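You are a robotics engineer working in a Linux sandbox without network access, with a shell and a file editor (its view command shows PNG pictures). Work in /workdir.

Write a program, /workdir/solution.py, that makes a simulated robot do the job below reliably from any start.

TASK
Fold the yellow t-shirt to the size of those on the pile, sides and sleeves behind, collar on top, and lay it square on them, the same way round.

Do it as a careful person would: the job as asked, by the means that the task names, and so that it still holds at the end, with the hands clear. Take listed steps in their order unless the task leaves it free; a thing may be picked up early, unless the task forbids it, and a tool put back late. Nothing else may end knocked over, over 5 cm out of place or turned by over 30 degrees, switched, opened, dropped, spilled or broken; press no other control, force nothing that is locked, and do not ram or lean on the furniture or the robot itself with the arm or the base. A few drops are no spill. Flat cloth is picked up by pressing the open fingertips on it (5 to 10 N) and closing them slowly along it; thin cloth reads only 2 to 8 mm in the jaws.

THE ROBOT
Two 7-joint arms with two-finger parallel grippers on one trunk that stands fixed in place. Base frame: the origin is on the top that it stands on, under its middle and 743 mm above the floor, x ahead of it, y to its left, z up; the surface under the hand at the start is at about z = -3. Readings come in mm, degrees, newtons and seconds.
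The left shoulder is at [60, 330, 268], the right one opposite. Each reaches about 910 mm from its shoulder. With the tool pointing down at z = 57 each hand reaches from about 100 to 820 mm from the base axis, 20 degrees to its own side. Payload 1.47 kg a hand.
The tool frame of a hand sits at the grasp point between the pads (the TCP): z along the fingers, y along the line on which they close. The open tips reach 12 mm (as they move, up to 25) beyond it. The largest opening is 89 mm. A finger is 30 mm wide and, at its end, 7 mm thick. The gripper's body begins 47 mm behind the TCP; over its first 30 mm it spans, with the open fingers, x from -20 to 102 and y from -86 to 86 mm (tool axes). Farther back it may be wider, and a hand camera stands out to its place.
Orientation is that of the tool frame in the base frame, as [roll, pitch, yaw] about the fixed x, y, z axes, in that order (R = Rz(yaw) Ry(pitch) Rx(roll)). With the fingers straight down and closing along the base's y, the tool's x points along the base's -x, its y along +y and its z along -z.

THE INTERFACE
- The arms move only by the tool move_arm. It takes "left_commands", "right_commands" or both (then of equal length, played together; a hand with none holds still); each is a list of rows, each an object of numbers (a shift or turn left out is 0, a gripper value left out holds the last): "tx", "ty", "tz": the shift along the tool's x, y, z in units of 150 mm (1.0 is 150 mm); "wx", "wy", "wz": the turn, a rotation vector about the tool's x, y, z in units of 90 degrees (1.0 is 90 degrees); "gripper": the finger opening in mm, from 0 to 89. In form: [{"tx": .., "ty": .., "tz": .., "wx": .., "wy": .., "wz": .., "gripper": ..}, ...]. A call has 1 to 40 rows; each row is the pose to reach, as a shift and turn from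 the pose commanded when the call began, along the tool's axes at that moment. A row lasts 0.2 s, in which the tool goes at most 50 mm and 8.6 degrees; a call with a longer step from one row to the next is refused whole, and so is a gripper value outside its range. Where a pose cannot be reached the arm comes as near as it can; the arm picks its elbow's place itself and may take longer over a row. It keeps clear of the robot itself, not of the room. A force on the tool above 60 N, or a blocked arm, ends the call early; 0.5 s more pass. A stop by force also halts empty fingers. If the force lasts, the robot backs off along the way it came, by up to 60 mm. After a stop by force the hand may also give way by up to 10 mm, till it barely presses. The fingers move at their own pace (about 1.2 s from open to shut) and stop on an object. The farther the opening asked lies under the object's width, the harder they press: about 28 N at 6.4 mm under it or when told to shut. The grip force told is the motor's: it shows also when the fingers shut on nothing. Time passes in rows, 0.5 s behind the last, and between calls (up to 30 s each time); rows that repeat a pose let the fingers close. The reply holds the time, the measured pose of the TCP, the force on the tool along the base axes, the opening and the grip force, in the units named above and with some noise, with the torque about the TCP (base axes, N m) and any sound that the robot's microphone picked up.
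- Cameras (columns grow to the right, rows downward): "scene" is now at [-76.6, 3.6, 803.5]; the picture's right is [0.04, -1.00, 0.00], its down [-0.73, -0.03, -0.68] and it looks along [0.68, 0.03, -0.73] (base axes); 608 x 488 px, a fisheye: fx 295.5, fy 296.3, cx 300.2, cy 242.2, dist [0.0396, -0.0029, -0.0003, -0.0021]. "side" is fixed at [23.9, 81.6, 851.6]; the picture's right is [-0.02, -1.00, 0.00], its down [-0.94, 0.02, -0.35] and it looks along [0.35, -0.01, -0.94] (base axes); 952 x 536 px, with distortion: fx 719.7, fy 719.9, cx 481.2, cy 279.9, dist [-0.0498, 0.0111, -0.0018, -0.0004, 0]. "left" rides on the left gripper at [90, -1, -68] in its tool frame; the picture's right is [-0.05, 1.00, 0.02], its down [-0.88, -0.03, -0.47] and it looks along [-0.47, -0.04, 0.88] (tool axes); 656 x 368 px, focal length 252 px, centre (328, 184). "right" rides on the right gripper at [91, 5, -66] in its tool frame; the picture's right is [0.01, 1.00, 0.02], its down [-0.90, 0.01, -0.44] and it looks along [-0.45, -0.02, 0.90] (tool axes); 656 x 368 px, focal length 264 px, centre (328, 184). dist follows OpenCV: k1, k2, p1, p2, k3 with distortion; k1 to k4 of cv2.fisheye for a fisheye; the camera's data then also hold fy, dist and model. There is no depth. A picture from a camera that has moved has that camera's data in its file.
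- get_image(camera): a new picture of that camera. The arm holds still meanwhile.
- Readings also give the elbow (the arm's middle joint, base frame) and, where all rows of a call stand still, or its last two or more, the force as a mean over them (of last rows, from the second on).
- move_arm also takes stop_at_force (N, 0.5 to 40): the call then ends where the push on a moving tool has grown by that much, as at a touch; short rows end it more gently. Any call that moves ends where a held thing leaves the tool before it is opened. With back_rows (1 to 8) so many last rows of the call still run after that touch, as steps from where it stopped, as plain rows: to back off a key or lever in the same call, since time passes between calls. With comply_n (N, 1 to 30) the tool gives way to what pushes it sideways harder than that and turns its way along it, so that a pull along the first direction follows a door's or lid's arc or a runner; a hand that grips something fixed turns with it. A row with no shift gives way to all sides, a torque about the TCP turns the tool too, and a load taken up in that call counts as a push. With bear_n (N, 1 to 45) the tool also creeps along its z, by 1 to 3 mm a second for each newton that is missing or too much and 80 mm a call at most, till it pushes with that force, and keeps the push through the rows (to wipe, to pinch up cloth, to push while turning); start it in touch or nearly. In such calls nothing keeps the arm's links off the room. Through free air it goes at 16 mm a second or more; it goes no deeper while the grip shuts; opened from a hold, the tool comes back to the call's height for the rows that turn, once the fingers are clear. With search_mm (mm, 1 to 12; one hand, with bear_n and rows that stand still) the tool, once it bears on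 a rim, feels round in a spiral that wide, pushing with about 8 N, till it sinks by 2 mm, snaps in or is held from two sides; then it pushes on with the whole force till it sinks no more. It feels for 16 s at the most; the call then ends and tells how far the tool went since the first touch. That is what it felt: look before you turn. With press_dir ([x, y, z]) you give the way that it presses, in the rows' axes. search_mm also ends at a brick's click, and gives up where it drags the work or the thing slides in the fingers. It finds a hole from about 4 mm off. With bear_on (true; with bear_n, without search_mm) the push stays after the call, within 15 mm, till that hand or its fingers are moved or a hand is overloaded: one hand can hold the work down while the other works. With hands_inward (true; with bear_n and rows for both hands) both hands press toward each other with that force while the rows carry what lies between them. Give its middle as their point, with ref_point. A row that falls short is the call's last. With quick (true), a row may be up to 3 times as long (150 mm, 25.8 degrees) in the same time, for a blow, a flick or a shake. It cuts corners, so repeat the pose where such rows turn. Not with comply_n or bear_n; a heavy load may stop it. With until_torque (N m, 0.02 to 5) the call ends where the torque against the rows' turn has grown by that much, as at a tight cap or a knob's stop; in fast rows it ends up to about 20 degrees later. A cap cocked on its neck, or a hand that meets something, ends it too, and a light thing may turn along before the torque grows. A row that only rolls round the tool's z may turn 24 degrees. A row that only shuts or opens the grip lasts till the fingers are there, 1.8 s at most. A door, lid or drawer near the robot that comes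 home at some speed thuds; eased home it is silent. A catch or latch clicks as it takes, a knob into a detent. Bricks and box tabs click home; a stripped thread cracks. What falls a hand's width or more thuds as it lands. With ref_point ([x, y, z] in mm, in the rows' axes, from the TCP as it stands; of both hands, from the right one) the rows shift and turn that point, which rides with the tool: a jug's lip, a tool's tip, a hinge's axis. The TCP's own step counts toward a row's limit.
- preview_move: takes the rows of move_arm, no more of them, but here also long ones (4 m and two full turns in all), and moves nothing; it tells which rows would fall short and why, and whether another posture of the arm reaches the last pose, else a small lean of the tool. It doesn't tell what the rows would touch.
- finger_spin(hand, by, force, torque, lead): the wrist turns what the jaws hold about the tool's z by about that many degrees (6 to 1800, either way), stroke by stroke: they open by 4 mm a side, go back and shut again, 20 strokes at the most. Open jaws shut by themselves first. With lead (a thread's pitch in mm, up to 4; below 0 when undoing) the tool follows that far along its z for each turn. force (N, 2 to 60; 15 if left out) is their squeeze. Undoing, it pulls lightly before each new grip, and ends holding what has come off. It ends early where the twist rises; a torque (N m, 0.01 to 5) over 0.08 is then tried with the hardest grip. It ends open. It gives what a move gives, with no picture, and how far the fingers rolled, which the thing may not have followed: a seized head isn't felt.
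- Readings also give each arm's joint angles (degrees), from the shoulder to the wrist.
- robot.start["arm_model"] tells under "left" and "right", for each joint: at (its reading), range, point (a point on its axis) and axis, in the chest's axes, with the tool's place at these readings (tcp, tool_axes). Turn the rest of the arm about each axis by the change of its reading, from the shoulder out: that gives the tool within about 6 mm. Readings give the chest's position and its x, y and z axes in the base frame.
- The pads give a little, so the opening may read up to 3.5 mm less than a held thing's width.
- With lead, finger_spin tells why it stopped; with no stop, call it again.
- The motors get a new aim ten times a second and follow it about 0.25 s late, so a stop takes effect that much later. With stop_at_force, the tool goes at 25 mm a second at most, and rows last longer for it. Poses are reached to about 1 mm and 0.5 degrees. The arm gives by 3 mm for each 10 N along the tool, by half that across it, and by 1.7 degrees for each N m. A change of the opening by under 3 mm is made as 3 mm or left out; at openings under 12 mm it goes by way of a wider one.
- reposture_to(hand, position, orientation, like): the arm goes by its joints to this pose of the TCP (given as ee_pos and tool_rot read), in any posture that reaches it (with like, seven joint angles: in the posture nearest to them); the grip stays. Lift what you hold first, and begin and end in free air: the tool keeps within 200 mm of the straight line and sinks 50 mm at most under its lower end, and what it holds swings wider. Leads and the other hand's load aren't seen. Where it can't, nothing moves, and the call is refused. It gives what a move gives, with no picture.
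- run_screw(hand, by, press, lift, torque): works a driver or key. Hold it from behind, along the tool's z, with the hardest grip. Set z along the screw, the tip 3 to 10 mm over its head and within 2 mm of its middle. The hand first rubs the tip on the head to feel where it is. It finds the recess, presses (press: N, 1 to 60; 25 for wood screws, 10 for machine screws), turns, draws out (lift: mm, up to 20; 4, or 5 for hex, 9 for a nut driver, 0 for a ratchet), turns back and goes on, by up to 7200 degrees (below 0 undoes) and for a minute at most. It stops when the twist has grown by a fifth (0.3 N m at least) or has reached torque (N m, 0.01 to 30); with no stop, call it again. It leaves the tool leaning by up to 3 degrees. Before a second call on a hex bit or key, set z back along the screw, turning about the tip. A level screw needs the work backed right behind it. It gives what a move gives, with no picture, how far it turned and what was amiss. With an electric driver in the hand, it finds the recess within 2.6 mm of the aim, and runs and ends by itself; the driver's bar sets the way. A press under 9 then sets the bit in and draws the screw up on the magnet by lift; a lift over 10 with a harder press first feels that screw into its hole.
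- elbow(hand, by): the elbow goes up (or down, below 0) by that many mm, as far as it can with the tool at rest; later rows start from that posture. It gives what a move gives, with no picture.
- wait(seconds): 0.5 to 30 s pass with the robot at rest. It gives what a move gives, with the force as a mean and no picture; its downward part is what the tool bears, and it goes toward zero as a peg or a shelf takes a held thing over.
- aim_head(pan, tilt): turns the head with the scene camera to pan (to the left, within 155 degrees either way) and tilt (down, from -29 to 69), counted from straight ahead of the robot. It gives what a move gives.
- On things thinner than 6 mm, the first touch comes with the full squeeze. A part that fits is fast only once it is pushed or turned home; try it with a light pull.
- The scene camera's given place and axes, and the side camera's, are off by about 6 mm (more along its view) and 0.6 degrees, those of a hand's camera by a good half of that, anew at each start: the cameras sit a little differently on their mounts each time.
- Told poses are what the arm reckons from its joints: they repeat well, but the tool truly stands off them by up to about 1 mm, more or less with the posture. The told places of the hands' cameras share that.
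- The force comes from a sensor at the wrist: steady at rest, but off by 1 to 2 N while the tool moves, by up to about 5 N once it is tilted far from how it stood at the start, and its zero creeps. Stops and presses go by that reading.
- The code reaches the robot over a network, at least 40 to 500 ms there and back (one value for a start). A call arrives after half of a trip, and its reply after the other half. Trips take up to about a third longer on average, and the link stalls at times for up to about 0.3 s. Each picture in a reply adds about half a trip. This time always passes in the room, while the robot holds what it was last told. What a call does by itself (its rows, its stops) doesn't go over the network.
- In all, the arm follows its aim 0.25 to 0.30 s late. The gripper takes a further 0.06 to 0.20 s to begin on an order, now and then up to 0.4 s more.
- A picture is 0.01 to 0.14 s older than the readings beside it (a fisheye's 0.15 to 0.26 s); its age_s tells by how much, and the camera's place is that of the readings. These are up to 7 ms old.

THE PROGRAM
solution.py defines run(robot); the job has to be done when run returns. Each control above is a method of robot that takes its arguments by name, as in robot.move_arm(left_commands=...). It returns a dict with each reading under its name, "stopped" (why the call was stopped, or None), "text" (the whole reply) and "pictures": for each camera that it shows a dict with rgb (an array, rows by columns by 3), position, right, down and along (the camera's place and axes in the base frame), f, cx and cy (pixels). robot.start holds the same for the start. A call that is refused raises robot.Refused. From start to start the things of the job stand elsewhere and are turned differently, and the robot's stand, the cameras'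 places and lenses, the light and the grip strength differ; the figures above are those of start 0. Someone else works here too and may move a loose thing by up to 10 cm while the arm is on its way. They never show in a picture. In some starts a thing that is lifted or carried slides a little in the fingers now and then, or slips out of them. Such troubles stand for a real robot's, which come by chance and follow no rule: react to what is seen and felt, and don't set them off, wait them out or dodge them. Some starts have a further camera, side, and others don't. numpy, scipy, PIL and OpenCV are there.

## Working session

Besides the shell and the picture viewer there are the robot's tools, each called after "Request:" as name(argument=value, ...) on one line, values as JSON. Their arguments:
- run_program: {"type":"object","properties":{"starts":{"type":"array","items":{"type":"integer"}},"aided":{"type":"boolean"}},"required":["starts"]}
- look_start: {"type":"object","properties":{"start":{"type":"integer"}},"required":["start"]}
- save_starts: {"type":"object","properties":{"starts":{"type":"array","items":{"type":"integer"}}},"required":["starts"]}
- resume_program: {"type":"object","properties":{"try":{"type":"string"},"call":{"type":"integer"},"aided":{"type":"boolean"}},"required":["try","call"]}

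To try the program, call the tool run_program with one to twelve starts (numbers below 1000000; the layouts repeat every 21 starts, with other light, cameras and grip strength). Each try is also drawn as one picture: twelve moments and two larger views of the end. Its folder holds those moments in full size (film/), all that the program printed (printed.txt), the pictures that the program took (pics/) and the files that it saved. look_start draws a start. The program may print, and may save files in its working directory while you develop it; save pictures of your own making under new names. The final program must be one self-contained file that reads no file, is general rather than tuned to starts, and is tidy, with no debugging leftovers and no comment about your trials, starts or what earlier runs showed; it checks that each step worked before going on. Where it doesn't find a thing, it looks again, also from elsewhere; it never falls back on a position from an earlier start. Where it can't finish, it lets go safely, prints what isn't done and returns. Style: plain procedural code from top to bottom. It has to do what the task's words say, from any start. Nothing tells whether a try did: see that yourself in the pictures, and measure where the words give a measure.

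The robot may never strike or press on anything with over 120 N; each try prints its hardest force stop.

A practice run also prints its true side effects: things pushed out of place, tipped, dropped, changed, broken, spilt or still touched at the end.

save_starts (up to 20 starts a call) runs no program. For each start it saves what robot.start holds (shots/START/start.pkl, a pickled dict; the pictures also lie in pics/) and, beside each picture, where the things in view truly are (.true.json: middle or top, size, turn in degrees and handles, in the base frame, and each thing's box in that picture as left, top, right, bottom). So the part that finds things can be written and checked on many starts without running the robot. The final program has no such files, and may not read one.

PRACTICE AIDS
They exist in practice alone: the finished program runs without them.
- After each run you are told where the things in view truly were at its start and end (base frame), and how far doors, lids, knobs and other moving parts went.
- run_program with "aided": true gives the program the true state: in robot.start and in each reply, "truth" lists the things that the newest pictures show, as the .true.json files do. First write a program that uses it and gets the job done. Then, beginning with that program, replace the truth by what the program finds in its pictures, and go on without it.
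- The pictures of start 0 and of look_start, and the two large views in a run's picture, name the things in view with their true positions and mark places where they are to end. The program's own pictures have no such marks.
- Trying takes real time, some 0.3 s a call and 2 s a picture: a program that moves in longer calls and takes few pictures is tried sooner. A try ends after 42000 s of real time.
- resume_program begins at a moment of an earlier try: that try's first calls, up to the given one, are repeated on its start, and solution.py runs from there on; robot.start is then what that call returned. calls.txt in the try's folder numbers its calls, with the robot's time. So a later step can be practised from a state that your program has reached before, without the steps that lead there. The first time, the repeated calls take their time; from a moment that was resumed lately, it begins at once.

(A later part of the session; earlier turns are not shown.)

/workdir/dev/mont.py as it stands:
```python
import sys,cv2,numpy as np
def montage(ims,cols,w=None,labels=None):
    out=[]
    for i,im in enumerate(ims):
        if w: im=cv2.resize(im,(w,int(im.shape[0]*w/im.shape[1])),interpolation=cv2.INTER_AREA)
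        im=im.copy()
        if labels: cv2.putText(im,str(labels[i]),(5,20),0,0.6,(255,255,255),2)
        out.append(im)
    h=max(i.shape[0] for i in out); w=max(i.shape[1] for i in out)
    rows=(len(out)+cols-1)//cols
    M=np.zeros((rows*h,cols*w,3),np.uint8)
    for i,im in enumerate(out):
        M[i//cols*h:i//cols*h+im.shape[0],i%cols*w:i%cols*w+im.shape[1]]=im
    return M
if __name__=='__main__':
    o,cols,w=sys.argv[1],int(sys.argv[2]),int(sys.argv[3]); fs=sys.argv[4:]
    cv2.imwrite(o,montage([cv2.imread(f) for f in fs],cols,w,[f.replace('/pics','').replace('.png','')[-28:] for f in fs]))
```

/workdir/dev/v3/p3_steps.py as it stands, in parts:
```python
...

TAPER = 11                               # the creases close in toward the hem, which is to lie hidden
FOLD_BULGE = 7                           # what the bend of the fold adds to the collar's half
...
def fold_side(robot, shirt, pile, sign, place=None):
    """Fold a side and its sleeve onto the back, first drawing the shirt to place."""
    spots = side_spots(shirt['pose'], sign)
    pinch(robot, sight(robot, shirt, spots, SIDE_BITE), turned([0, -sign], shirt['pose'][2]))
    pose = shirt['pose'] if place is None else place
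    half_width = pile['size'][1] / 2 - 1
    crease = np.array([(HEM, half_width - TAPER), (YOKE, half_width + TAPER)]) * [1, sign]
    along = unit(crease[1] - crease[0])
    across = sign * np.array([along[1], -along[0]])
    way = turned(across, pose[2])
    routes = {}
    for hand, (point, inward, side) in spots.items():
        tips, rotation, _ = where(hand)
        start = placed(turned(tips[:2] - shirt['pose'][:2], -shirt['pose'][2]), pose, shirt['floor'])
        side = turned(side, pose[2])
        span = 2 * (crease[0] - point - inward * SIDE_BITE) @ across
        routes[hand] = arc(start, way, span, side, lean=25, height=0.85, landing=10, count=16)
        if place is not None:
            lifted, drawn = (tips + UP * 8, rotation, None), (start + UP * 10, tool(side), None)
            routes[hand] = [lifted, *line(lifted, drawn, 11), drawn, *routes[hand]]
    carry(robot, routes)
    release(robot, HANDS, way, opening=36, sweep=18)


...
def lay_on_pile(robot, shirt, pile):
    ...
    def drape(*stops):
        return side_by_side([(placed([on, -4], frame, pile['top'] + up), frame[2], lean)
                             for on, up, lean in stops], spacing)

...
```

```bash
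cd /workdir/dev; cat kin.py | head -60; echo ----; cat t4.py; echo ---; cat off.py; echo; cat /workdir/runs/018_start100/log.txt | tail -32 | cut -c1-260
```

```text
import numpy as np, cv2
from scipy.spatial.transform import Rotation as Rot
from cam import start
M=start(0)['arm_model']
def fk(h,q):
    m=M[h]; R=np.eye(3); t=np.array([0,0,268.]); pts=[]; ax=[]
    for p,a,at,qi in zip(m['point'],m['axis'],m['at'],q):
        p=np.array(p); pts.append(R@p+t); ax.append(R@a)
        Q=cv2.Rodrigues(np.radians(qi-at)*np.array(a))[0]
        t=t+R@(p-Q@p); R=R@Q
    return R@np.array(m['tcp'])+t, R@np.array(m['tool_axes']).T, np.array(pts), np.array(ax)
def ik(h,q,p,R,w=np.ones(7),it=30):
    q=np.array(q,float); rg=np.array(M[h]['range']); R=R.as_matrix()
    for i in range(it):
        t,Q,pts,ax=fk(h,q)
        e=np.r_[(p-t)/1000,cv2.Rodrigues(R@Q.T)[0].ravel()*.3]
        if np.abs(e).max()<2e-4: break
        J=np.vstack([np.cross(ax,t-pts).T/1000,ax.T*.3])*w
        d=w*(J.T@np.linalg.solve(J@J.T+1e-4*np.eye(6),e)); d*=min(1,.3/np.abs(d).max())
        q=np.clip(q+np.degrees(d),rg[:,0],rg[:,1])
    return q,np.linalg.norm(e)*1000,pts
----
"""kinematic dry run of the two-handed steps with the capsule model"""
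exec(open('off.py').read()); import kin,caps,sys
class Fake:
    class Refused(Exception): pass
    def __init__(s):
        s.q={h:kin.ik(h,POSTURE,lookout(h)[0]+UP*24,lookout(h)[1])[0] for h in HANDS}; s.stat={}
        for h in HANDS: s.put(h,lookout(h)[0]+UP*24,lookout(h)[1])
    def put(s,h,p,R): reading.update({h+'_ee_pos':p,h+'_tool_rot':R.as_euler('xyz',degrees=True),h+'_grip_width':5,h+'_force':[0,0,7],h+'_joint angles':s.q[h],'stopped':None,'text':''})
    def reposture_to(s,hand,position,orientation,like):
        R=Rotation.from_euler('xyz',orientation,degrees=True); s.q[hand]=kin.ik(hand,like,np.array(position),R,np.array([1,1,.05,1,1,1,1]))[0]; s.put(hand,np.array(position),R); return {}
    def move_arm(s,**kw):
        fr=sys._getframe(1)
        while fr.f_code.co_name in('play','go','carry'): fr=fr.f_back
        st=s.stat.setdefault(s.tag+fr.f_code.co_name[:8]+str(fr.f_lineno),[999,'',0,999,0])
        P={h:(np.array(reading[h+'_ee_pos']),where(h)[1]) for h in HANDS if h+'_commands' in kw}
        for i in range(len(kw[next(iter(P))+'_commands'])):
            for h,(p,R) in P.items():
                c=kw[h+'_commands'][i]; t=p+R.apply([c['tx'],c['ty'],c['tz']])*150; Q=R*Rotation.from_rotvec(np.array([c['wx'],c['wy'],c['wz']])*90,degrees=True)
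                q,e,pts=kin.ik(h,s.q[h],t,Q); st[4]=max(st[4],abs(q-s.q[h]).max()); s.q[h]=q; s.put(h,t,Q); st[2]=max(st[2],e); st[3]=min(st[3],pts[3][0])
            c=caps.clear(s.q['left'],s.q['right'])
            if c[0]<st[0]: st[:2]=c
        return {}
def shift_near(*a): return np.zeros(3)
def look(robot,h): return dict(position=reading[h+'_ee_pos']+where(h)[1].apply([90,0,-68]),along=where(h)[1].apply([-.46,0,.888]))
def fit(v,c,e,pose,z,f): return pose,np.ones(2),np.zeros(9)
_safe=elbow_is_safe
def elbow_is_safe(h,w,margin=0):
    if margin: return _safe(h,w,margin)
    if not _safe(h,w): bad.append((h,np.round(w[0]).tolist()))
    return True
def pile_under_hands(r,p): return p['pose']
def holding(h): return sys._getframe(1).f_code.co_name!='lay_on_pile'
for s in map(int,sys.argv[1:]) if sys.argv[1:] else range(21):
    t=T[s]['folded red t-shirt']; pile=dict(pose=np.array([*t['centre'][:2],t['yaw']+90]),size=np.array([221,176.]),top=38); r=Fake(); bad=[]; leans=[]
    p=true_pose(s)[0]; p[0]=425; p[2]+=(0,-10,10)[s%3]; sh=stage_outlines(pile)
    r.tag='H'; fold_in_half(r,dict(pose=p,shape=sh[2],stretch=np.ones(2),floor=0),pile,[0,0]); stand_back(r)
    r.tag='L'; look_down(r,'left',pile['pose'],40); p=np.r_[placed([118,0],p)[:2],p[2]]
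    S=measure_packet(r,dict(pose=p,shape=sh[3],stretch=np.ones(2),floor=0)); trail.clear()
    if os.environ.get('BACK'):
        pinch_fold(r,S); bring_over_pile(r,pile,p[2],134); r.tag='B'; let_go(r); stand_back(r,1)
    else: lay_on_pile(r,S,pile); r.tag='E'; stand_back(r); faults_on_pile(r,pile); stand_back(r)
    print(s,round(p[2]),' '.join('%s:%s%s%s%s'%(k,'%d%s'%(v[0],v[1]) if v[0]<18 else '',' err%d'%v[2] if v[2]>1 else '',' elb%d'%v[3] if v[3]<-85 else '',' dq%d'%v[4] if v[4]>28 else '') for k,v in r.stat.items() if v[0]<18 or v[2]>1 or v[3]<-85 or v[4]>28),bad[:2])
---
"""offline helpers: run the program's vision on saved pictures"""
import glob,re,os,pickle
from cam import load,top,grid,truth,project
from mont import montage
for f in sorted(glob.glob('/workdir/dev/p[0-9]_*.py')): exec(compile(open(f).read(),f,'exec'))
T={s:{**truth(s+21 if s<19 else s),**truth(s)} for s in range(21)}
class Still:
    def __init__(s,r): s.r=r
    def get_image(s,camera): return s.r
def Rc(p): return Rotation.from_matrix(np.column_stack([p['right'],p['down'],p['along']]))
def view_of(f,w=89):
    p=load(f); cam=f.split('_')[-1][:-4]; r={'pictures':{cam:p}}; p['file']=f
    if cam in HANDS:
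        d=os.path.dirname(os.path.dirname(f))
        if os.path.exists(d+'/pics.pkl'):
            r.update(min([q for q in pickle.load(open(d+'/pics.pkl','rb')) if q['camera']==cam],key=lambda q:np.linalg.norm(np.subtract(q['position'],p['position']))))
        else:
            q=load(sorted(glob.glob(os.path.dirname(f)+f'/*_{cam}.png'))[1]); R0=tool(direction(0)); t0=np.array([470,230 if cam=='left' else -230,290])
            D=Rc(p)*Rc(q).inv()
            r.update({cam+'_ee_pos':p['position']+D.apply(t0-q['position']),cam+'_tool_rot':(D*R0).as_euler('xyz',degrees=True),cam+'_grip_width':w})
    return look(Still(r),cam)
def true_pose(s):
    t=T[s%21]['yellow t-shirt']; c=np.array(t['own_corners']); h=heading_of(c[1]-c[0])-90
    return np.array([*((c[0]+c[1])/2+direction(h)*226)[:2],h]),t['centre'][2]-2
def draw(v,shape,pose,z,colour='yellow'):
    im=np.ascontiguousarray(v['rgb'][...,::-1]); im[np.isnan(v['yellow'])]//=2; im[np.isnan(v['yellow']),0]+=60
    for a,b in zip(*pixels(v,placed(border(shape)[0],pose,z))):
        if abs(a)<2e3 and abs(b)<2e3: cv2.circle(im,(int(round(a)),int(round(b))),1,(255,0,255),-1)
    return im

  > measure_packet in run {'stage': 3, 'pose': [420.3, -142.2, 267.4], 'stretch': [0.994, 0.884], 'floor': -2.4}
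71 pinch_fold t=129(617) l 573 89 194.0 F-0 -0 0.3 w59.9 e220 
72 pinch_fold t=132(619) r 345 -59 132.6 F-0 0 0.1 w59.9 e-17 
73 sight t=134(620) l 493 -41 91.5 F0 -0 0.2 w50.1 e222 | r 333 -34 84.9 F0 0 0.3 w50.1 e32 
  > fit in shift_near [[427.7, -142.0, 267.4], [1.0, 1.0], 'n24/24 a1.00 a5=0.92 [-9,3]'] moved [7.4, 0.2, 0.0]
  > fit in shift_near [[418.1, -143.3, 267.4], [1.0, 1.0], 'n21/24 a1.00 a5=1.00 [-3,3]'] moved [-2.2, -1.1, 0.0]
76 pinch t=136(634) l 494 -46 33.0 F-0 -0 0.4 w50.1 e243 | r 351 -43 30.3 F-0 0 0.5 w50.1 e44 
    shirt [422,-131,10] [[415,-241,1],[436,-241,4],[360,-143,14],[493,-162,15]] [415,-236,-2] 46
77 pinch t=138(668) l 493 -48 24.6 F-1 2 7.5 w50.4 e245 | r 353 -42 26.2 F-1 1 6.0 w50.7 e47 
    shirt [422,-131,10] [[415,-240,1],[435,-241,5],[360,-143,14],[493,-163,15]] [415,-236,-2] 43
78 pinch t=141(731) l 493 -74 27.9 F-1 2 7.0 w7.6 e248 | r 353 -66 26.8 F-0 1 6.9 w8.4 e44 
    shirt [422,-135,10] [[411,-241,1],[432,-242,4],[361,-143,14],[493,-166,15]] [412,-236,-2] 43
79 bring_over_pile t=145(819) l 526 -96 246.5 F-0 -0 -0.1 w6.7 e244 | r 387 -90 246.6 F0 0 -0.3 w8.1 e-53 
    shirt [456,-103,156] [[443,-120,52],[470,-131,54],[396,-110,137],[525,-111,118]] [447,-97,40] 252
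80 bring_over_pile t=151(951) l 267 443 284.9 F0 -1 -0.1 w6.4 e-100 | r 335 320 282.7 F0 0 -0.2 w7.3 e204 
    shirt [301,387,188] [[324,387,83],[314,417,86],[328,336,154],[271,453,156]] [291,380,73] 289
  > fit in pile_under_hands [[302.5, 388.0, 210.0], [1.0, 1.0], 'n111/122 a0.86 a5=0.78 [-16,3]'] moved [-3.0, -0.2, -0.8]
  > pile_under_hands in bring_over_pile [302.5, 388.0, 210.0]
83 lay_on_pile t=158(1098) l 332 477 82.9 F-0 -1 0.7 w6.4 e1 | r 405 357 82.4 F-1 0 1.5 w7.3 e231 
    shirt [318,391,56] [[249,329,48],[233,365,42],[312,318,60],[252,433,59]] [229,330,40] 88
84 lay_on_pile t=160(1140) l 344 488 116.4 F0 -0 0.2 w35.6 e-14 | r 424 354 114.1 F0 -0 -0.1 w36.1 e230 
    shirt [318,392,57] [[248,328,47],[231,362,42],[312,318,61],[249,431,60]] [227,329,40] 84
85 part_hands t=162(1141) l 373 501 217.0 F0 -1 0.3 w35.6 e-6 | r 465 195 213.4 F0 0 -0.3 w36.1 e231 
86 stand_back t=167(1144) l 499 229 288.7 F0 -0 0.4 w59.6 e85 | r 499 -229 290.2 F0 0 0.3 w59.9 e83 
87 set_posture t=168(1144) l 499 229 289.5 F0 -0 0.3 w59.6 e83 
  > on_pile in run True
92 look_down t=174(1149) l 347 353 296.0 F0 -1 0.3 w88.5 e19 
  > fit in faults_on_pile [[309.4, 386.6, 213.6], [1.009, 0.951], 'n122/122 a0.98 a5=0.85 [-16,4]'] moved [3.9, -1.5, 2.9]
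  > faults_on_pile in faults_on_pile []
94 stereo t=175(1151) l 384 412 295.7 F0 -1 0.3 w88.5 e59 
96 stand_back t=180(1154) l 500 229 288.9 F0 -0 0.1 w59.6 e84 | r 499 -230 289.8 F0 0 -0.2 w59.9 e83 
97 set_posture t=181(1155) l 499 230 290.1 F0 -1 0.2 w59.6 e84 
```

```bash
cd /workdir/dev; sed -i "s/placed(\[on, -4\], frame/placed([on, 0], frame/; s/half_width = pile\['size'\]\[1\] \/ 2 - 1/half_width = pile['size'][1] \/ 2 + 1/; s/^TAPER = 11 /TAPER = 10 /" p3_steps.py; diff p3_steps.py v3/p3_steps.py; cat p1_base.py p2_vision.py p3_steps.py wrap.py > ../solution.py; python -c "import ast;ast.parse(open('/workdir/solution.py').read())"
```

```text
181c181
< TAPER = 10                               # the creases close in toward the hem, which is to lie hidden
---
> TAPER = 11                               # the creases close in toward the hem, which is to lie hidden
253c253
<     half_width = pile['size'][1] / 2 + 1
---
>     half_width = pile['size'][1] / 2 - 1
368c368
<         return side_by_side([(placed([on, 0], frame, pile['top'] + up), frame[2], lean)
---
>         return side_by_side([(placed([on, -4], frame, pile['top'] + up), frame[2], lean)
```

Request:
run_program(starts=[105,106,107,108,109,110,111,112,113,114,121,122], aided=true)

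```text
start 105: the program ran to its end; ended at 171 s after 96 calls; force stops 0; side effects: none; picture: runs/019_start105/film.png
truly, at the start (base frame, mm): yellow t-shirt middle [273.0, 17.0, -1.0], its own corners (two of the hem, then the upper outer ends) [[81.0, 227.0, -2.0], [411.0, 267.0, -1.0], [537.0, -67.0, -1.0], [36.0, -126.0, 0.0]], the middle of its top edge [297.0, -184.0, -2.0], 100% lying open; shallow box middle [323.0, -403.0, 27.0], turned 136.0 degrees; folded red t-shirt middle [411.0, 396.0, 28.0], turned 103.0 degrees; folded grey t-shirt middle [401.0, 384.0, 7.0], turned 100.0 degrees
truly, at the end (base frame, mm): yellow t-shirt middle [432.0, 404.0, 53.0], its own corners (two of the hem, then the upper outer ends) [[339.0, 349.0, 46.0], [324.0, 410.0, 49.0], [423.0, 336.0, 52.0], [388.0, 463.0, 50.0]], the middle of its top edge [323.0, 369.0, 48.0], 25% lying open; folded red t-shirt middle [409.0, 395.0, 28.0], turned 103.0 degrees; folded grey t-shirt middle [399.0, 383.0, 7.0], turned 101.0 degrees; shallow box middle [323.0, -403.0, 27.0], turned 136.0 degrees

start 106: the program ran to its end; ended at 202 s after 97 calls; force stops 0; side effects: none; picture: runs/019_start106/film.png
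truly, at the start (base frame, mm): yellow t-shirt middle [294.0, -56.0, -6.0], its own corners (two of the hem, then the upper outer ends) [[141.0, 185.0, -7.0], [473.0, 166.0, -6.0], [539.0, -185.0, -6.0], [35.0, -155.0, -6.0]], the middle of its top edge [282.0, -258.0, -7.0], 100% lying open; shallow box middle [294.0, -457.0, 22.0], turned 39.0 degrees; folded red t-shirt middle [400.0, 322.0, 23.0], turned 91.0 degrees; folded grey t-shirt middle [388.0, 317.0, 2.0], turned 89.0 degrees
truly, at the end (base frame, mm): yellow t-shirt middle [409.0, 328.0, 47.0], its own corners (two of the hem, then the upper outer ends) [[309.0, 279.0, 39.0], [310.0, 368.0, 38.0], [359.0, 285.0, 61.0], [360.0, 376.0, 49.0]], the middle of its top edge [305.0, 329.0, 37.0], 26% lying open; folded red t-shirt middle [401.0, 322.0, 23.0], turned 92.0 degrees; folded grey t-shirt middle [388.0, 317.0, 2.0], turned 89.0 degrees; shallow box middle [294.0, -457.0, 22.0], turned 39.0 degrees

start 107: the program ran to its end; ended at 233 s after 136 calls; force stops 0; side effects: none; picture: runs/019_start107/film.png
truly, at the start (base frame, mm): yellow t-shirt middle [266.0, -44.0, -3.0], its own corners (two of the hem, then the upper outer ends) [[34.0, 122.0, -3.0], [350.0, 228.0, -3.0], [541.0, -73.0, -2.0], [63.0, -233.0, -2.0]], the middle of its top edge [330.0, -237.0, -3.0], 100% lying open; folded red t-shirt middle [276.0, 415.0, 26.0], turned 90.0 degrees; folded grey t-shirt middle [266.0, 413.0, 5.0], turned 87.0 degrees
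truly, at the end (base frame, mm): yellow t-shirt middle [436.0, -79.0, 20.0], its own corners (two of the hem, then the upper outer ends) [[427.0, -116.0, -3.0], [483.0, -107.0, 2.0], [397.0, -65.0, 0.0], [487.0, -77.0, 7.0]], the middle of its top edge [445.0, -105.0, -3.0], 15% lying open; folded red t-shirt middle [276.0, 415.0, 26.0], turned 90.0 degrees; folded grey t-shirt middle [266.0, 413.0, 5.0], turned 87.0 degrees; shallow box middle [327.0, -479.0, 25.0], turned 99.0 degrees
A step failed: the outline of the pile is not clear.
A step failed: the outline of the pile is not clear.
A step failed: the two hands cannot both reach where the shirt should go.
A step failed: the shirt is not in sight, or lies in no shape that can be folded.
A step failed: the shirt is not in sight, or lies in no shape that can be folded.
A step failed: the shirt is not in sight, or lies in no shape that can be folded.
Not done: the shirt is not on the pile.

start 108: the program ran to its end; ended at 182 s after 98 calls; force stops 0; side effects: none; picture: runs/019_start108/film.png
truly, at the start (base frame, mm): yellow t-shirt middle [279.0, 13.0, 0.0], its own corners (two of the hem, then the upper outer ends) [[73.0, 211.0, 0.0], [401.0, 271.0, 0.0], [547.0, -54.0, 1.0], [51.0, -145.0, 1.0]], the middle of its top edge [315.0, -186.0, 0.0], 100% lying open; folded red t-shirt middle [306.0, 454.0, 29.0], turned 129.0 degrees; folded grey t-shirt middle [302.0, 448.0, 8.0], turned 127.0 degrees
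truly, at the end (base frame, mm): yellow t-shirt middle [305.0, 454.0, 53.0], its own corners (two of the hem, then the upper outer ends) [[265.0, 365.0, 43.0], [215.0, 421.0, 44.0], [270.0, 395.0, 56.0], [236.0, 473.0, 61.0]], the middle of its top edge [218.0, 377.0, 36.0], 26% lying open; folded red t-shirt middle [306.0, 454.0, 29.0], turned 129.0 degrees; shallow box middle [339.0, -472.0, 28.0], turned 90.0 degrees; folded grey t-shirt middle [302.0, 448.0, 8.0], turned 127.0 degrees

start 109: the program ran to its end; ended at 202 s after 97 calls; force stops 0; side effects: none; picture: runs/019_start109/film.png
truly, at the start (base frame, mm): yellow t-shirt middle [279.0, -59.0, -6.0], its own corners (two of the hem, then the upper outer ends) [[101.0, 164.0, -6.0], [434.0, 181.0, -6.0], [537.0, -161.0, -5.0], [33.0, -186.0, -5.0]], the middle of its top edge [289.0, -261.0, -6.0], 100% lying open; folded red t-shirt middle [289.0, 400.0, 23.0], turned 86.0 degrees; shallow box middle [322.0, -472.0, 22.0], turned 45.0 degrees; folded grey t-shirt middle [278.0, 403.0, 2.0], turned 83.0 degrees
truly, at the end (base frame, mm): yellow t-shirt middle [300.0, 398.0, 46.0], its own corners (two of the hem, then the upper outer ends) [[200.0, 358.0, 39.0], [204.0, 439.0, 39.0], [257.0, 342.0, 55.0], [262.0, 458.0, 44.0]], the middle of its top edge [192.0, 403.0, 35.0], 26% lying open; folded red t-shirt middle [289.0, 400.0, 23.0], turned 86.0 degrees; folded grey t-shirt middle [278.0, 403.0, 2.0], turned 83.0 degrees; shallow box middle [322.0, -472.0, 22.0], turned 45.0 degrees

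start 110: the program ran to its end; ended at 180 s after 94 calls; force stops 0; side effects: none; picture: runs/019_start110/film.png
truly, at the start (base frame, mm): yellow t-shirt middle [276.0, -64.0, -5.0], its own corners (two of the hem, then the upper outer ends) [[93.0, 155.0, -5.0], [425.0, 180.0, -5.0], [536.0, -159.0, -4.0], [33.0, -196.0, -4.0]], the middle of its top edge [291.0, -266.0, -5.0], 100% lying open; shallow box middle [321.0, -473.0, 23.0], turned 50.0 degrees; folded red t-shirt middle [292.0, 389.0, 24.0], turned 116.0 degrees; folded grey t-shirt middle [284.0, 381.0, 3.0], turned 114.0 degrees
truly, at the end (base frame, mm): yellow t-shirt middle [294.0, 394.0, 47.0], its own corners (two of the hem, then the upper outer ends) [[230.0, 308.0, 39.0], [194.0, 392.0, 41.0], [267.0, 332.0, 56.0], [227.0, 417.0, 49.0]], the middle of its top edge [192.0, 345.0, 36.0], 28% lying open; folded red t-shirt middle [291.0, 389.0, 24.0], turned 116.0 degrees; folded grey t-shirt middle [284.0, 381.0, 3.0], turned 114.0 degrees; shallow box middle [321.0, -473.0, 23.0], turned 50.0 degrees

start 111: the program ran to its end; ended at 191 s after 98 calls; force stops 0; side effects: none; picture: runs/019_start111/film.png
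truly, at the start (base frame, mm): yellow t-shirt middle [289.0, -36.0, 0.0], its own corners (two of the hem, then the upper outer ends) [[133.0, 202.0, 0.0], [465.0, 188.0, 0.0], [536.0, -161.0, 1.0], [32.0, -140.0, 1.0]], the middle of its top edge [281.0, -239.0, 0.0], 100% lying open; folded red t-shirt middle [289.0, 369.0, 29.0], turned 83.0 degrees; folded grey t-shirt middle [279.0, 372.0, 8.0], turned 81.0 degrees
truly, at the end (base frame, mm): yellow t-shirt middle [300.0, 364.0, 53.0], its own corners (two of the hem, then the upper outer ends) [[196.0, 334.0, 44.0], [210.0, 412.0, 45.0], [247.0, 317.0, 59.0], [262.0, 419.0, 55.0]], the middle of its top edge [190.0, 359.0, 41.0], 26% lying open; folded red t-shirt middle [290.0, 369.0, 29.0], turned 84.0 degrees; folded grey t-shirt middle [279.0, 372.0, 8.0], turned 81.0 degrees; shallow box middle [324.0, -490.0, 28.0], turned 98.0 degrees

start 112: the program ran to its end; ended at 177 s after 95 calls; force stops 0; side effects: none; picture: runs/019_start112/film.png
truly, at the start (base frame, mm): yellow t-shirt middle [323.0, -20.0, 2.0], its own corners (two of the hem, then the upper outer ends) [[145.0, 204.0, 1.0], [478.0, 219.0, 2.0], [580.0, -123.0, 2.0], [76.0, -146.0, 2.0]], the middle of its top edge [332.0, -223.0, 1.0], 100% lying open; folded red t-shirt middle [267.0, 391.0, 30.0], turned 100.0 degrees; shallow box middle [351.0, -418.0, 29.0], turned 71.0 degrees; folded grey t-shirt middle [255.0, 382.0, 9.0], turned 97.0 degrees
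truly, at the end (base frame, mm): yellow t-shirt middle [275.0, 394.0, 55.0], its own corners (two of the hem, then the upper outer ends) [[188.0, 335.0, 51.0], [175.0, 421.0, 53.0], [234.0, 343.0, 57.0], [220.0, 435.0, 56.0]], the middle of its top edge [164.0, 379.0, 43.0], 27% lying open; shallow box middle [351.0, -418.0, 29.0], turned 71.0 degrees; folded red t-shirt middle [272.0, 391.0, 30.0], turned 101.0 degrees; folded grey t-shirt middle [257.0, 382.0, 9.0], turned 97.0 degrees

start 113: the program ran to its end; ended at 193 s after 97 calls; force stops 0; side effects: none; picture: runs/019_start113/film.png
truly, at the start (base frame, mm): yellow t-shirt middle [314.0, -21.0, 0.0], its own corners (two of the hem, then the upper outer ends) [[111.0, 180.0, 0.0], [439.0, 235.0, 0.0], [581.0, -93.0, 1.0], [84.0, -176.0, 1.0]], the middle of its top edge [347.0, -221.0, 0.0], 100% lying open; folded red t-shirt middle [354.0, 407.0, 29.0], turned 101.0 degrees; folded grey t-shirt middle [343.0, 395.0, 8.0], turned 98.0 degrees; shallow box middle [291.0, -496.0, 28.0], turned 99.0 degrees
truly, at the end (base frame, mm): yellow t-shirt middle [367.0, 411.0, 52.0], its own corners (two of the hem, then the upper outer ends) [[278.0, 350.0, 44.0], [262.0, 420.0, 47.0], [340.0, 358.0, 56.0], [311.0, 458.0, 50.0]], the middle of its top edge [262.0, 381.0, 45.0], 26% lying open; folded red t-shirt middle [354.0, 407.0, 29.0], turned 101.0 degrees; folded grey t-shirt middle [343.0, 395.0, 8.0], turned 98.0 degrees; shallow box middle [291.0, -496.0, 28.0], turned 99.0 degrees

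start 114: the program ran to its end; ended at 138 s after 88 calls; force stops 0; side effects: none; picture: runs/019_start114/film.png
truly, at the start (base frame, mm): yellow t-shirt middle [316.0, 33.0, 2.0], its own corners (two of the hem, then the upper outer ends) [[146.0, 262.0, 1.0], [479.0, 267.0, 2.0], [570.0, -78.0, 2.0], [66.0, -86.0, 2.0]], the middle of its top edge [320.0, -170.0, 1.0], 100% lying open; folded red t-shirt middle [417.0, 418.0, 31.0], turned 98.0 degrees; folded grey t-shirt middle [408.0, 413.0, 9.0], turned 95.0 degrees
truly, at the end (base frame, mm): yellow t-shirt middle [449.0, -77.0, 13.0], its own corners (two of the hem, then the upper outer ends) [[424.0, -192.0, 4.0], [461.0, -145.0, 6.0], [399.0, -106.0, 9.0], [511.0, -109.0, 10.0]], the middle of its top edge [448.0, -190.0, 1.0], 26% lying open; folded red t-shirt middle [417.0, 418.0, 31.0], turned 98.0 degrees; folded grey t-shirt middle [408.0, 413.0, 9.0], turned 95.0 degrees; shallow box middle [342.0, -441.0, 29.0], turned 106.0 degrees
A step failed: the shirt is not in sight, or lies in no shape that can be folded.
A step failed: the shirt is not in sight, or lies in no shape that can be folded.
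A step failed: the shirt is not in sight, or lies in no shape that can be folded.
A step failed: the shirt is not in sight, or lies in no shape that can be folded.
Not done: the shirt is not folded in half.

start 121: the program ran to its end; ended at 221 s after 98 calls; force stops 0; side effects: none; picture: runs/019_start121/film.png
truly, at the start (base frame, mm): yellow t-shirt middle [297.0, -78.0, -1.0], its own corners (two of the hem, then the upper outer ends) [[129.0, 154.0, -2.0], [462.0, 155.0, -1.0], [549.0, -191.0, 0.0], [45.0, -193.0, -1.0]], the middle of its top edge [298.0, -280.0, -2.0], 100% lying open; shallow box middle [293.0, -497.0, 27.0], turned 74.0 degrees; folded red t-shirt middle [303.0, 389.0, 28.0], turned 120.0 degrees; folded grey t-shirt middle [298.0, 384.0, 7.0], turned 117.0 degrees
truly, at the end (base frame, mm): yellow t-shirt middle [309.0, 394.0, 52.0], its own corners (two of the hem, then the upper outer ends) [[246.0, 310.0, 43.0], [208.0, 379.0, 44.0], [291.0, 333.0, 60.0], [251.0, 410.0, 52.0]], the middle of its top edge [218.0, 335.0, 40.0], 27% lying open; folded red t-shirt middle [303.0, 389.0, 28.0], turned 120.0 degrees; folded grey t-shirt middle [298.0, 384.0, 7.0], turned 117.0 degrees; shallow box middle [293.0, -497.0, 27.0], turned 74.0 degrees

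start 122: the program ran to its end; ended at 190 s after 97 calls; force stops 0; side effects: none; picture: runs/019_start122/film.png
truly, at the start (base frame, mm): yellow t-shirt middle [328.0, -70.0, -4.0], its own corners (two of the hem, then the upper outer ends) [[169.0, 167.0, -5.0], [502.0, 156.0, -4.0], [577.0, -193.0, -4.0], [72.0, -177.0, -4.0]], the middle of its top edge [322.0, -273.0, -5.0], 100% lying open; folded red t-shirt middle [366.0, 409.0, 25.0], turned 125.0 degrees; folded grey t-shirt middle [361.0, 404.0, 4.0], turned 123.0 degrees; shallow box middle [361.0, -454.0, 24.0], turned 120.0 degrees
truly, at the end (base frame, mm): yellow t-shirt middle [380.0, 422.0, 52.0], its own corners (two of the hem, then the upper outer ends) [[323.0, 333.0, 45.0], [281.0, 399.0, 42.0], [393.0, 347.0, 51.0], [317.0, 457.0, 52.0]], the middle of its top edge [292.0, 354.0, 37.0], 24% lying open; folded red t-shirt middle [366.0, 409.0, 25.0], turned 125.0 degrees; folded grey t-shirt middle [361.0, 404.0, 4.0], turned 123.0 degrees; shallow box middle [361.0, -454.0, 24.0], turned 120.0 degrees
```

```bash
cd /workdir/runs; cut -c1-230 019_start107/log.txt | awk '/fold_in_half|release/{f=1} f' | tail -90
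```

```text
59 stand_back t=114(304) l 500 229 290.1 F0 -0 -0.2 w60.0 e87 | r 500 -230 290.0 F-0 0 -0.1 w60.5 e82 
60 set_posture t=115(305) l 500 230 289.9 F0 -0 0.1 w60.0 e82 
61 set_posture t=116(306) r 500 -229 289.3 F0 -0 -0.1 w60.5 e83 
  > fit in find_shirt [[428.3, -22.0, 274.2], [0.989, 1.006], 'n157/170 a0.96 a5=0.89 [-16,16]'] moved [3.3, -2.0, 0.8]
  > find_shirt in run {'stage': 1, 'pose': [428.3, -22.0, 274.2], 'stretch': [0.989, 1.006], 'floor': -4.6}
65 sight t=121(310) l 254 170 78.0 F-0 -0 0.2 w40.1 e-29 | r 196 -134 77.6 F0 -0 0.0 w40.3 e-51 
  > fit in shift_near [[422.6, -24.2, 274.2], [1.0, 1.0], 'n20/24 a1.00 a5=1.00 [-2,1]'] moved [-5.7, -2.2, 0.0]
  > fit in shift_near [[424.5, -30.2, 274.2], [1.0, 1.0], 'n20/25 a1.00 a5=1.00 [-2,1]'] moved [-3.8, -8.2, 0.0]
68 pinch t=123(314) l 250 167 28.1 F0 0 0.1 w40.1 e29 | r 193 -141 28.9 F0 0 0.1 w40.3 e0 
69 pinch t=124(328) l 252 166 20.4 F0 1 6.9 w40.3 e42 | r 193 -139 21.0 F0 -1 8.0 w40.8 e12 
    shirt [391,-35,0] [[241,184,-3],[425,193,9],[388,-155,12],[183,-167,-4]] [442,-233,-3] 23
70 pinch t=127(367) l 270 168 21.6 F-2 0 9.1 w3.1 e54 | r 211 -148 22.2 F-2 1 7.8 w4.1 e16 
    shirt [391,-35,0] [[269,184,-3],[424,193,9],[386,-154,12],[200,-174,8]] [439,-232,-3] 23
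71 fold_side t=131(436) l 392 171 29.8 F1 -1 1.1 w2.9 e194 | r 469 -139 30.0 F0 -0 0.7 w4.1 e234 
    shirt [424,-33,3] [[383,188,8],[424,193,9],[387,-155,10],[479,-164,16]] [439,-232,-3] 32
72 release t=134(468) l 431 172 103.7 F1 -0 0.4 w36.0 e182 | r 506 -138 103.7 F0 -0 0.1 w36.0 e231 
    shirt [430,-32,3] [[394,188,5],[428,192,10],[402,-153,9],[499,-148,20]] [445,-231,-3] 30
73 stand_back t=138(472) l 502 229 289.4 F0 -0 0.1 w60.0 e89 | r 500 -230 289.9 F-0 0 -0.3 w60.0 e86 
74 set_posture t=140(473) r 499 -229 290.0 F-0 0 -0.1 w60.0 e83 
  > fit in find_shirt [[428.4, -22.0, 275.1], [0.98, 0.945], 'n201/201 a1.00 a5=0.97 [-12,3]'] moved [-1.645, -1.958, 0.93]
  > find_shirt in run {'stage': 2, 'pose': [428.4, -22.0, 275.1], 'stretch': [0.98, 0.945], 'floor': -4.6}
  > fit in shift_near [[426.6, -23.0, 275.1], [1.0, 1.0], 'n42/42 a1.00 a5=0.90 [-10,3]'] moved [-1.752, -0.997, 0.0]
78 make_room t=143(477) l 449 429 294.3 F-0 -0 -0.1 w60.0 e31 
79 sight t=146(479) r 408 188 83.2 F0 0 0.0 w52.1 e229 
  > fit in shift_near [[423.5, -22.7, 275.1], [1.0, 1.0], 'n37/51 a1.00 a5=1.00 [-1,2]'] moved [-4.9, -0.8, 0.0]
81 pinch t=148(485) r 405 183 29.9 F0 0 0.1 w52.1 e237 
82 pinch t=150(509) r 406 185 19.2 F-2 -1 7.3 w52.8 e239 
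    shirt [431,-32,3] [[395,189,5],[428,193,9],[402,-153,9],[499,-148,20]] [445,-231,-3] 30
83 pinch t=154(562) r 408 160 22.7 F-0 1 7.9 w5.3 e237 
    shirt [431,-30,3] [[405,159,28],[429,168,17],[402,-151,9],[499,-145,20]] [444,-229,-3] 31
84 fold_in_half t=159(652) r 440 -199 45.6 F0 0 0.1 w4.8 e149 
    shirt [439,-121,10] [[436,-203,50],[464,-191,39],[402,-151,5],[498,-147,8]] [444,-229,-3] 52
85 release t=162(682) r 444 -249 120.2 F0 0 0.1 w40.1 e91 
    shirt [439,-123,8] [[435,-241,-3],[468,-230,0],[402,-151,5],[497,-147,8]] [444,-229,-3] 32
86 stand_back t=164(683) l 499 228 290.7 F-0 -0 0.2 w60.0 e82 | r 500 -230 289.3 F0 -0 -0.2 w60.0 e84 
87 set_posture t=165(684) r 500 -230 290.3 F0 0 -0.2 w60.0 e84 
  > fit in find_shirt [[441.7, -133.2, 277.4], [1.03, 0.969], 'n125/125 a0.96 a5=0.82 [-16,6]'] moved [1.7, 1.8, 2.3]
  > find_shirt in run {'stage': 3, 'pose': [441.7, -133.2, 277.4], 'stretch': [1.03, 0.969], 'floor': -4.6}
92 look_down t=171(690) r 408 -426 303.1 F0 0 -0.1 w88.8 e57 
  > fit in fit_pile [[389.5, -465.0, 99.9], [1.139, 1.024], 'n122/122 a0.70 a5=0.61 [-13,16]'] moved [-0.5, 10.0, -0.1]
  > fit in fit_pile [[389.6, -477.7, 277.8], [1.14, 1.046], 'n122/122 a0.70 a5=0.62 [-13,16]'] moved [-0.4, -2.7, -2.2]
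  > measure_pile in run {'pose': [389.6, -477.7, 277.8], 'size': [250.9, 183.0], 'top': 36.9}
94 make_room t=176(693) r 450 -429 293.8 F0 0 -0.1 w88.8 e35 
96 look_down t=179(696) l 384 -128 260.5 F-1 0 -0.5 w88.8 e116 
  > fit in measure_packet [[441.1, -133.3, 276.6], [1.012, 0.953], 'n125/125 a1.00 a5=0.82 [-9,11]'] moved [-0.576, -0.107, -0.853]
98 measure_packet t=182(698) l 501 230 290.7 F-0 -0 0.4 w60.0 e85 
  > measure_packet in run {'stage': 3, 'pose': [441.1, -133.3, 276.6], 'stretch': [1.012, 0.953], 'floor': -4.6}
99 pinch_fold t=184(699) l 555 120 193.5 F0 -0 -0.1 w60.0 e194 
100 pinch_fold t=187(701) r 353 -62 132.0 F-0 -0 0.0 w88.8 e4 
101 sight t=189(703) l 502 -17 88.3 F0 -0 0.0 w49.9 e214 | r 331 -38 82.9 F-0 0 -0.1 w49.9 e65 
  > fit in shift_near [[442.6, -135.7, 276.6], [1.0, 1.0], 'n24/24 a1.00 a5=0.92 [-9,2]'] moved [1.4, -2.4, 0.0]
  > fit in shift_near [[433.5, -137.3, 276.6], [1.0, 1.0], 'n20/24 a1.00 a5=0.90 [-8,2]'] moved [-7.6, -4.0, 0.0]
104 pinch t=191(718) l 499 -28 30.6 F0 -0 0.5 w49.9 e237 | r 344 -47 28.2 F0 0 0.2 w49.9 e179 
    shirt [439,-123,7] [[435,-241,-3],[469,-230,0],[402,-151,5],[497,-147,8]] [444,-229,-3] 32
105 pinch t=194(755) l 498 -30 22.5 F-1 1 7.0 w50.4 e239 | r 346 -45 24.7 F-2 1 6.4 w50.4 e186 
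    shirt [439,-123,7] [[435,-241,-3],[468,-230,0],[402,-151,5],[497,-147,8]] [444,-228,-3] 32
106 pinch t=197(817) l 502 -54 25.8 F-1 2 7.2 w8.4 e243 | r 351 -70 24.9 F0 2 6.5 w7.2 e168 
    shirt [441,-128,7] [[434,-240,-3],[467,-230,0],[403,-153,6],[498,-149,7]] [443,-228,-3] 34
107 bring_over_pile t=201(890) l 540 -78 243.8 F-0 -1 -0.5 w7.7 e242 | r 388 -94 244.0 F0 0 -0.6 w7.2 e-44 
    shirt [466,-92,145] [[432,-107,34],[494,-99,35],[418,-91,113],[515,-90,102]] [450,-92,36] 247
108 let_go t=204(958) l 503 -54 38.6 F-1 1 9.2 w7.9 e240 | r 353 -67 34.1 F1 1 7.1 w7.2 e169 
    shirt [435,-75,12] [[422,-110,-3],[482,-106,1],[399,-58,-1],[488,-77,1]] [443,-102,-3] 48
109 let_go t=205(990) l 502 -53 36.4 F0 -0 1.5 w44.9 e239 | r 350 -69 35.2 F0 1 1.4 w45.1 e164 
    shirt [436,-81,14] [[427,-116,-3],[483,-107,1],[398,-65,0],[487,-78,3]] [445,-104,-3] 51
110 let_go t=206(1015) l 502 -51 40.6 F0 -1 0.6 w44.9 e238 | r 349 -69 38.9 F0 0 0.5 w45.1 e156 
    shirt [436,-81,16] [[427,-116,-3],[483,-107,1],[398,-65,0],[487,-77,4]] [445,-105,-3] 53
111 let_go t=207(1043) l 508 -41 109.4 F0 -0 0.3 w44.9 e217 | r 323 -64 103.7 F-0 0 -0.2 w45.1 e1 
    shirt [436,-79,20] [[427,-116,-3],[483,-107,2],[397,-65,0],[487,-77,7]] [445,-105,-3] 64
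112 part_hands t=209(1051) l 587 59 209.9 F0 -1 -0.1 w44.9 e222 | r 353 -45 205.5 F-0 0 0.0 w45.1 e35 
113 stand_back t=212(1053) l 470 379 340.1 F-0 -0 -0.3 w60.0 e44 | r 468 -380 341.2 F0 -0 0.0 w60.0 e45 
114 set_posture t=213(1055) l 470 379 340.2 F-0 -0 0.0 w60.0 e44 
  > on_pile in run False
  > fit in find_shirt [[423.8, -82.3, 205.5], [0.857, 0.906], 'n132/136 a0.44 a5=0.36 [-16,5]'] moved [-1.2, 12.7, -21.9]
118 let_go t=215(1059) l 469 380 340.1 F-0 -0 -0.2 w44.9 e44 | r 468 -380 341.1 F-0 -0 -0.1 w45.1 e45 
119 let_go t=216(1060) l 469 380 340.1 F-0 -0 -0.2 w44.9 e44 | r 468 -380 341.1 F0 -0 -0.1 w45.1 e45 
120 let_go t=218(1060) l 469 380 340.1 F-0 -0 0.0 w44.9 e44 | r 468 -380 341.1 F0 0 -0.4 w45.1 e45 
121 stand_back t=220(1062) l 401 199 359.8 F-0 -0 0.3 w60.0 e1 | r 400 -199 359.8 F0 0 -0.2 w60.0 e-7 
122 set_posture t=221(1063) r 400 -199 360.0 F0 0 -0.1 w60.0 e-2 
  > on_pile in run False
  > fit in find_shirt [[437.0, -86.7, 226.4], [0.851, 0.907], 'n116/136 a0.29 a5=0.12 [-16,8]'] moved [-3.0, -1.7, -1.0]
126 let_go t=223(1067) l 401 199 359.7 F-0 0 0.2 w44.9 e1 | r 400 -199 360.1 F0 0 -0.3 w45.1 e-2 
127 let_go t=224(1068) l 401 199 359.7 F-0 0 0.1 w44.9 e1 | r 400 -199 360.1 F0 -0 -0.2 w45.1 e-2 
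128 let_go t=225(1068) l 401 199 359.7 F-0 -0 0.3 w44.9 e1 | r 400 -199 360.1 F0 0 -0.2 w45.1 e-2 
129 stand_back t=227(1070) l 499 230 290.2 F0 -0 0.0 w60.0 e85 | r 500 -231 289.9 F-0 0 0.1 w60.0 e84 
  > on_pile in run False
  > fit in find_shirt [[421.2, -88.5, 209.2], [0.893, 0.871], 'n136/136 a0.38 a5=0.28 [-16,6]'] moved [-3.8, 6.5, -18.2]
133 let_go t=229(1073) l 499 230 289.9 F-0 -0 0.0 w44.9 e85 | r 500 -231 289.9 F-0 -0 0.0 w45.1 e83 
134 let_go t=230(1074) l 499 230 289.9 F-0 -0 0.0 w44.9 e85 | r 500 -231 289.9 F-0 0 0.2 w45.1 e83 
135 let_go t=232(1075) l 499 230 289.9 F-0 0 -0.2 w44.9 e85 | r 500 -231 289.9 F-0 -0 -0.1 w45.1 e83 
136 stand_back t=233(1076) l 500 229 289.8 F-0 -0 -0.1 w60.0 e85 | r 499 -229 289.8 F0 0 0.0 w60.0 e84 
```

```bash
cd /workdir/runs; cut -c1-230 019_start114/log.txt | tail -48
```

```text
41 pinch t=72(288) l 288 218 25.1 F0 0 6.1 w40.5 e50 | r 211 -82 25.3 F-0 -1 6.7 w40.9 e52 
    shirt [414,9,4] [[277,237,1],[461,234,15],[399,-105,19],[198,-109,3]] [451,-192,1] 22
42 pinch t=74(326) l 307 219 26.4 F-2 -0 8.1 w2.9 e64 | r 227 -91 26.2 F-2 1 8.0 w4.0 e54 
    shirt [415,9,4] [[306,236,2],[461,234,15],[398,-104,19],[214,-117,13]] [450,-192,1] 22
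43 fold_side t=78(393) l 426 215 34.2 F-0 -0 1.6 w2.9 e203 | r 483 -95 36.2 F0 0 1.1 w3.6 e252 
    shirt [446,8,7] [[417,233,12],[461,233,15],[396,-108,11],[493,-125,22]] [448,-191,1] 39
44 release t=81(422) l 464 214 108.5 F-0 -0 1.4 w35.9 e195 | r 521 -97 109.5 F-0 0 -0.1 w35.5 e252 
    shirt [448,9,7] [[422,233,10],[462,233,15],[400,-107,11],[512,-110,14]] [448,-191,1] 27
45 stand_back t=85(425) l 500 229 289.8 F-0 0 -0.1 w60.0 e87 | r 500 -229 290.0 F0 0 -0.1 w59.7 e85 
46 set_posture t=87(426) l 500 229 290.0 F0 0 -0.3 w60.0 e82 
  > fit in find_shirt [[443.2, 18.5, 270.8], [0.985, 0.929], 'n201/201 a1.00 a5=0.97 [-16,6]'] moved [3.2, -1.5, -0.1]
  > find_shirt in run {'stage': 2, 'pose': [443.2, 18.5, 270.8], 'stretch': [0.985, 0.929], 'floor': 0.4}
  > fit in shift_near [[443.4, 18.4, 270.8], [1.0, 1.0], 'n42/42 a1.00 a5=1.00 [-3,4]'] moved [0.203, -0.161, 0.0]
50 make_room t=90(430) l 449 430 294.0 F-0 0 -0.4 w60.0 e35 
51 sight t=93(433) r 440 232 91.2 F0 1 0.3 w51.7 e221 
  > fit in shift_near [[437.1, 17.2, 270.8], [1.0, 1.0], 'n37/49 a0.92 a5=0.92 [-16,1]'] moved [-6.0, -1.3, 0.0]
53 pinch t=95(438) r 434 225 35.4 F0 0 0.0 w51.7 e223 
54 pinch t=97(459) r 434 226 23.2 F-2 -1 6.6 w52.1 e224 
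    shirt [448,9,6] [[423,233,10],[462,233,15],[400,-108,11],[512,-110,14]] [448,-191,1] 27
55 pinch t=101(511) r 435 202 27.0 F-0 2 6.8 w6.1 e224 
    shirt [448,9,7] [[430,201,33],[454,226,25],[399,-106,11],[512,-108,14]] [448,-190,1] 33
56 fold_in_half t=106(607) r 437 -151 49.7 F0 0 0.0 w5.1 e146 
    shirt [448,-76,14] [[432,-154,55],[461,-145,6],[399,-106,8],[511,-109,10]] [448,-190,1] 60
57 release t=109(635) r 438 -201 124.5 F0 0 -0.2 w40.5 e84 
    shirt [449,-77,13] [[424,-192,4],[461,-145,6],[399,-106,9],[511,-109,10]] [448,-190,1] 58
58 stand_back t=112(636) l 499 229 290.1 F0 0 -0.2 w60.0 e84 | r 499 -230 289.7 F0 0 -0.4 w60.4 e83 
  > fit in find_shirt [[760.2, 619.3, 220.8], [0.995, 0.973], 'n11/281 a0.06 a5=0.05 [-4,16]'] moved [10.2, -5.7, 0.0]
62 let_go t=114(640) l 499 229 290.1 F-0 0 0.1 w44.8 e84 | r 499 -230 289.6 F0 0 -0.6 w45.2 e83 
63 let_go t=115(641) l 499 229 290.1 F-0 0 0.2 w44.8 e84 | r 499 -230 289.6 F0 0 -0.2 w45.2 e83 
64 let_go t=116(642) l 499 229 290.1 F0 0 0.1 w44.8 e84 | r 499 -230 289.6 F-0 0 -0.4 w45.2 e83 
65 stand_back t=118(643) l 469 380 340.5 F0 0 0.0 w60.0 e46 | r 470 -380 340.1 F0 0 0.0 w60.4 e47 
66 set_posture t=119(644) r 470 -379 340.0 F0 0 -0.1 w60.4 e45 
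  > fit in find_shirt [[754.5, 622.0, 225.1], [0.978, 0.995], 'n37/281 a0.00 a5=0.00 [-16,0]'] moved [4.5, 2.0, -0.7]
70 let_go t=121(648) l 469 380 340.2 F1 0 -0.1 w44.8 e46 | r 470 -380 339.9 F0 0 -0.3 w45.2 e45 
71 let_go t=122(649) l 469 380 340.2 F0 0 0.0 w44.8 e46 | r 470 -380 339.9 F0 -0 -0.3 w45.2 e45 
72 let_go t=124(649) l 469 380 340.2 F0 0 0.0 w44.8 e46 | r 470 -380 339.9 F-0 -0 -0.4 w45.2 e45 
73 stand_back t=125(651) l 400 199 359.7 F0 0 -0.1 w60.0 e-7 | r 399 -199 360.4 F0 0 0.0 w60.4 e1 
74 set_posture t=126(651) l 400 200 359.8 F0 -0 0.1 w60.0 e-2 
  > fit in find_shirt [[750.0, 610.0, 220.8], [1.0, 1.0], 'n0/281 a0.00 a5=0.00 [0,0]'] moved [0.0, 0.0, 0.0]
78 let_go t=129(656) l 400 200 359.9 F0 0 0.0 w44.8 e-2 | r 399 -200 360.3 F0 -0 -0.3 w45.2 e0 
79 let_go t=130(657) l 400 200 359.9 F0 -0 -0.1 w44.8 e-2 | r 399 -200 360.4 F0 -0 -0.4 w45.2 e0 
80 let_go t=131(657) l 400 200 359.9 F0 0 -0.3 w44.8 e-2 | r 399 -200 360.4 F0 -0 -0.2 w45.2 e0 
81 stand_back t=133(658) l 499 230 289.7 F-0 0 -0.1 w60.0 e84 | r 499 -229 288.9 F0 0 0.1 w60.4 e85 
  > fit in find_shirt [[760.4, 619.1, 220.8], [0.996, 0.972], 'n11/281 a0.06 a5=0.05 [-4,16]'] moved [10.4, -5.9, 0.0]
85 let_go t=135(662) l 499 230 289.9 F-0 0 -0.3 w44.8 e84 | r 499 -229 289.0 F0 1 -0.2 w45.2 e85 
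86 let_go t=136(663) l 499 230 289.9 F0 0 -0.2 w44.8 e84 | r 499 -229 289.0 F0 0 -0.2 w45.2 e85 
87 let_go t=137(664) l 499 230 289.9 F0 0 -0.1 w44.8 e84 | r 499 -229 289.0 F0 0 0.0 w45.2 e85 
88 stand_back t=138(665) l 500 230 290.0 F0 0 -0.2 w60.0 e85 | r 500 -229 290.1 F-0 0 -0.2 w60.4 e86 
```

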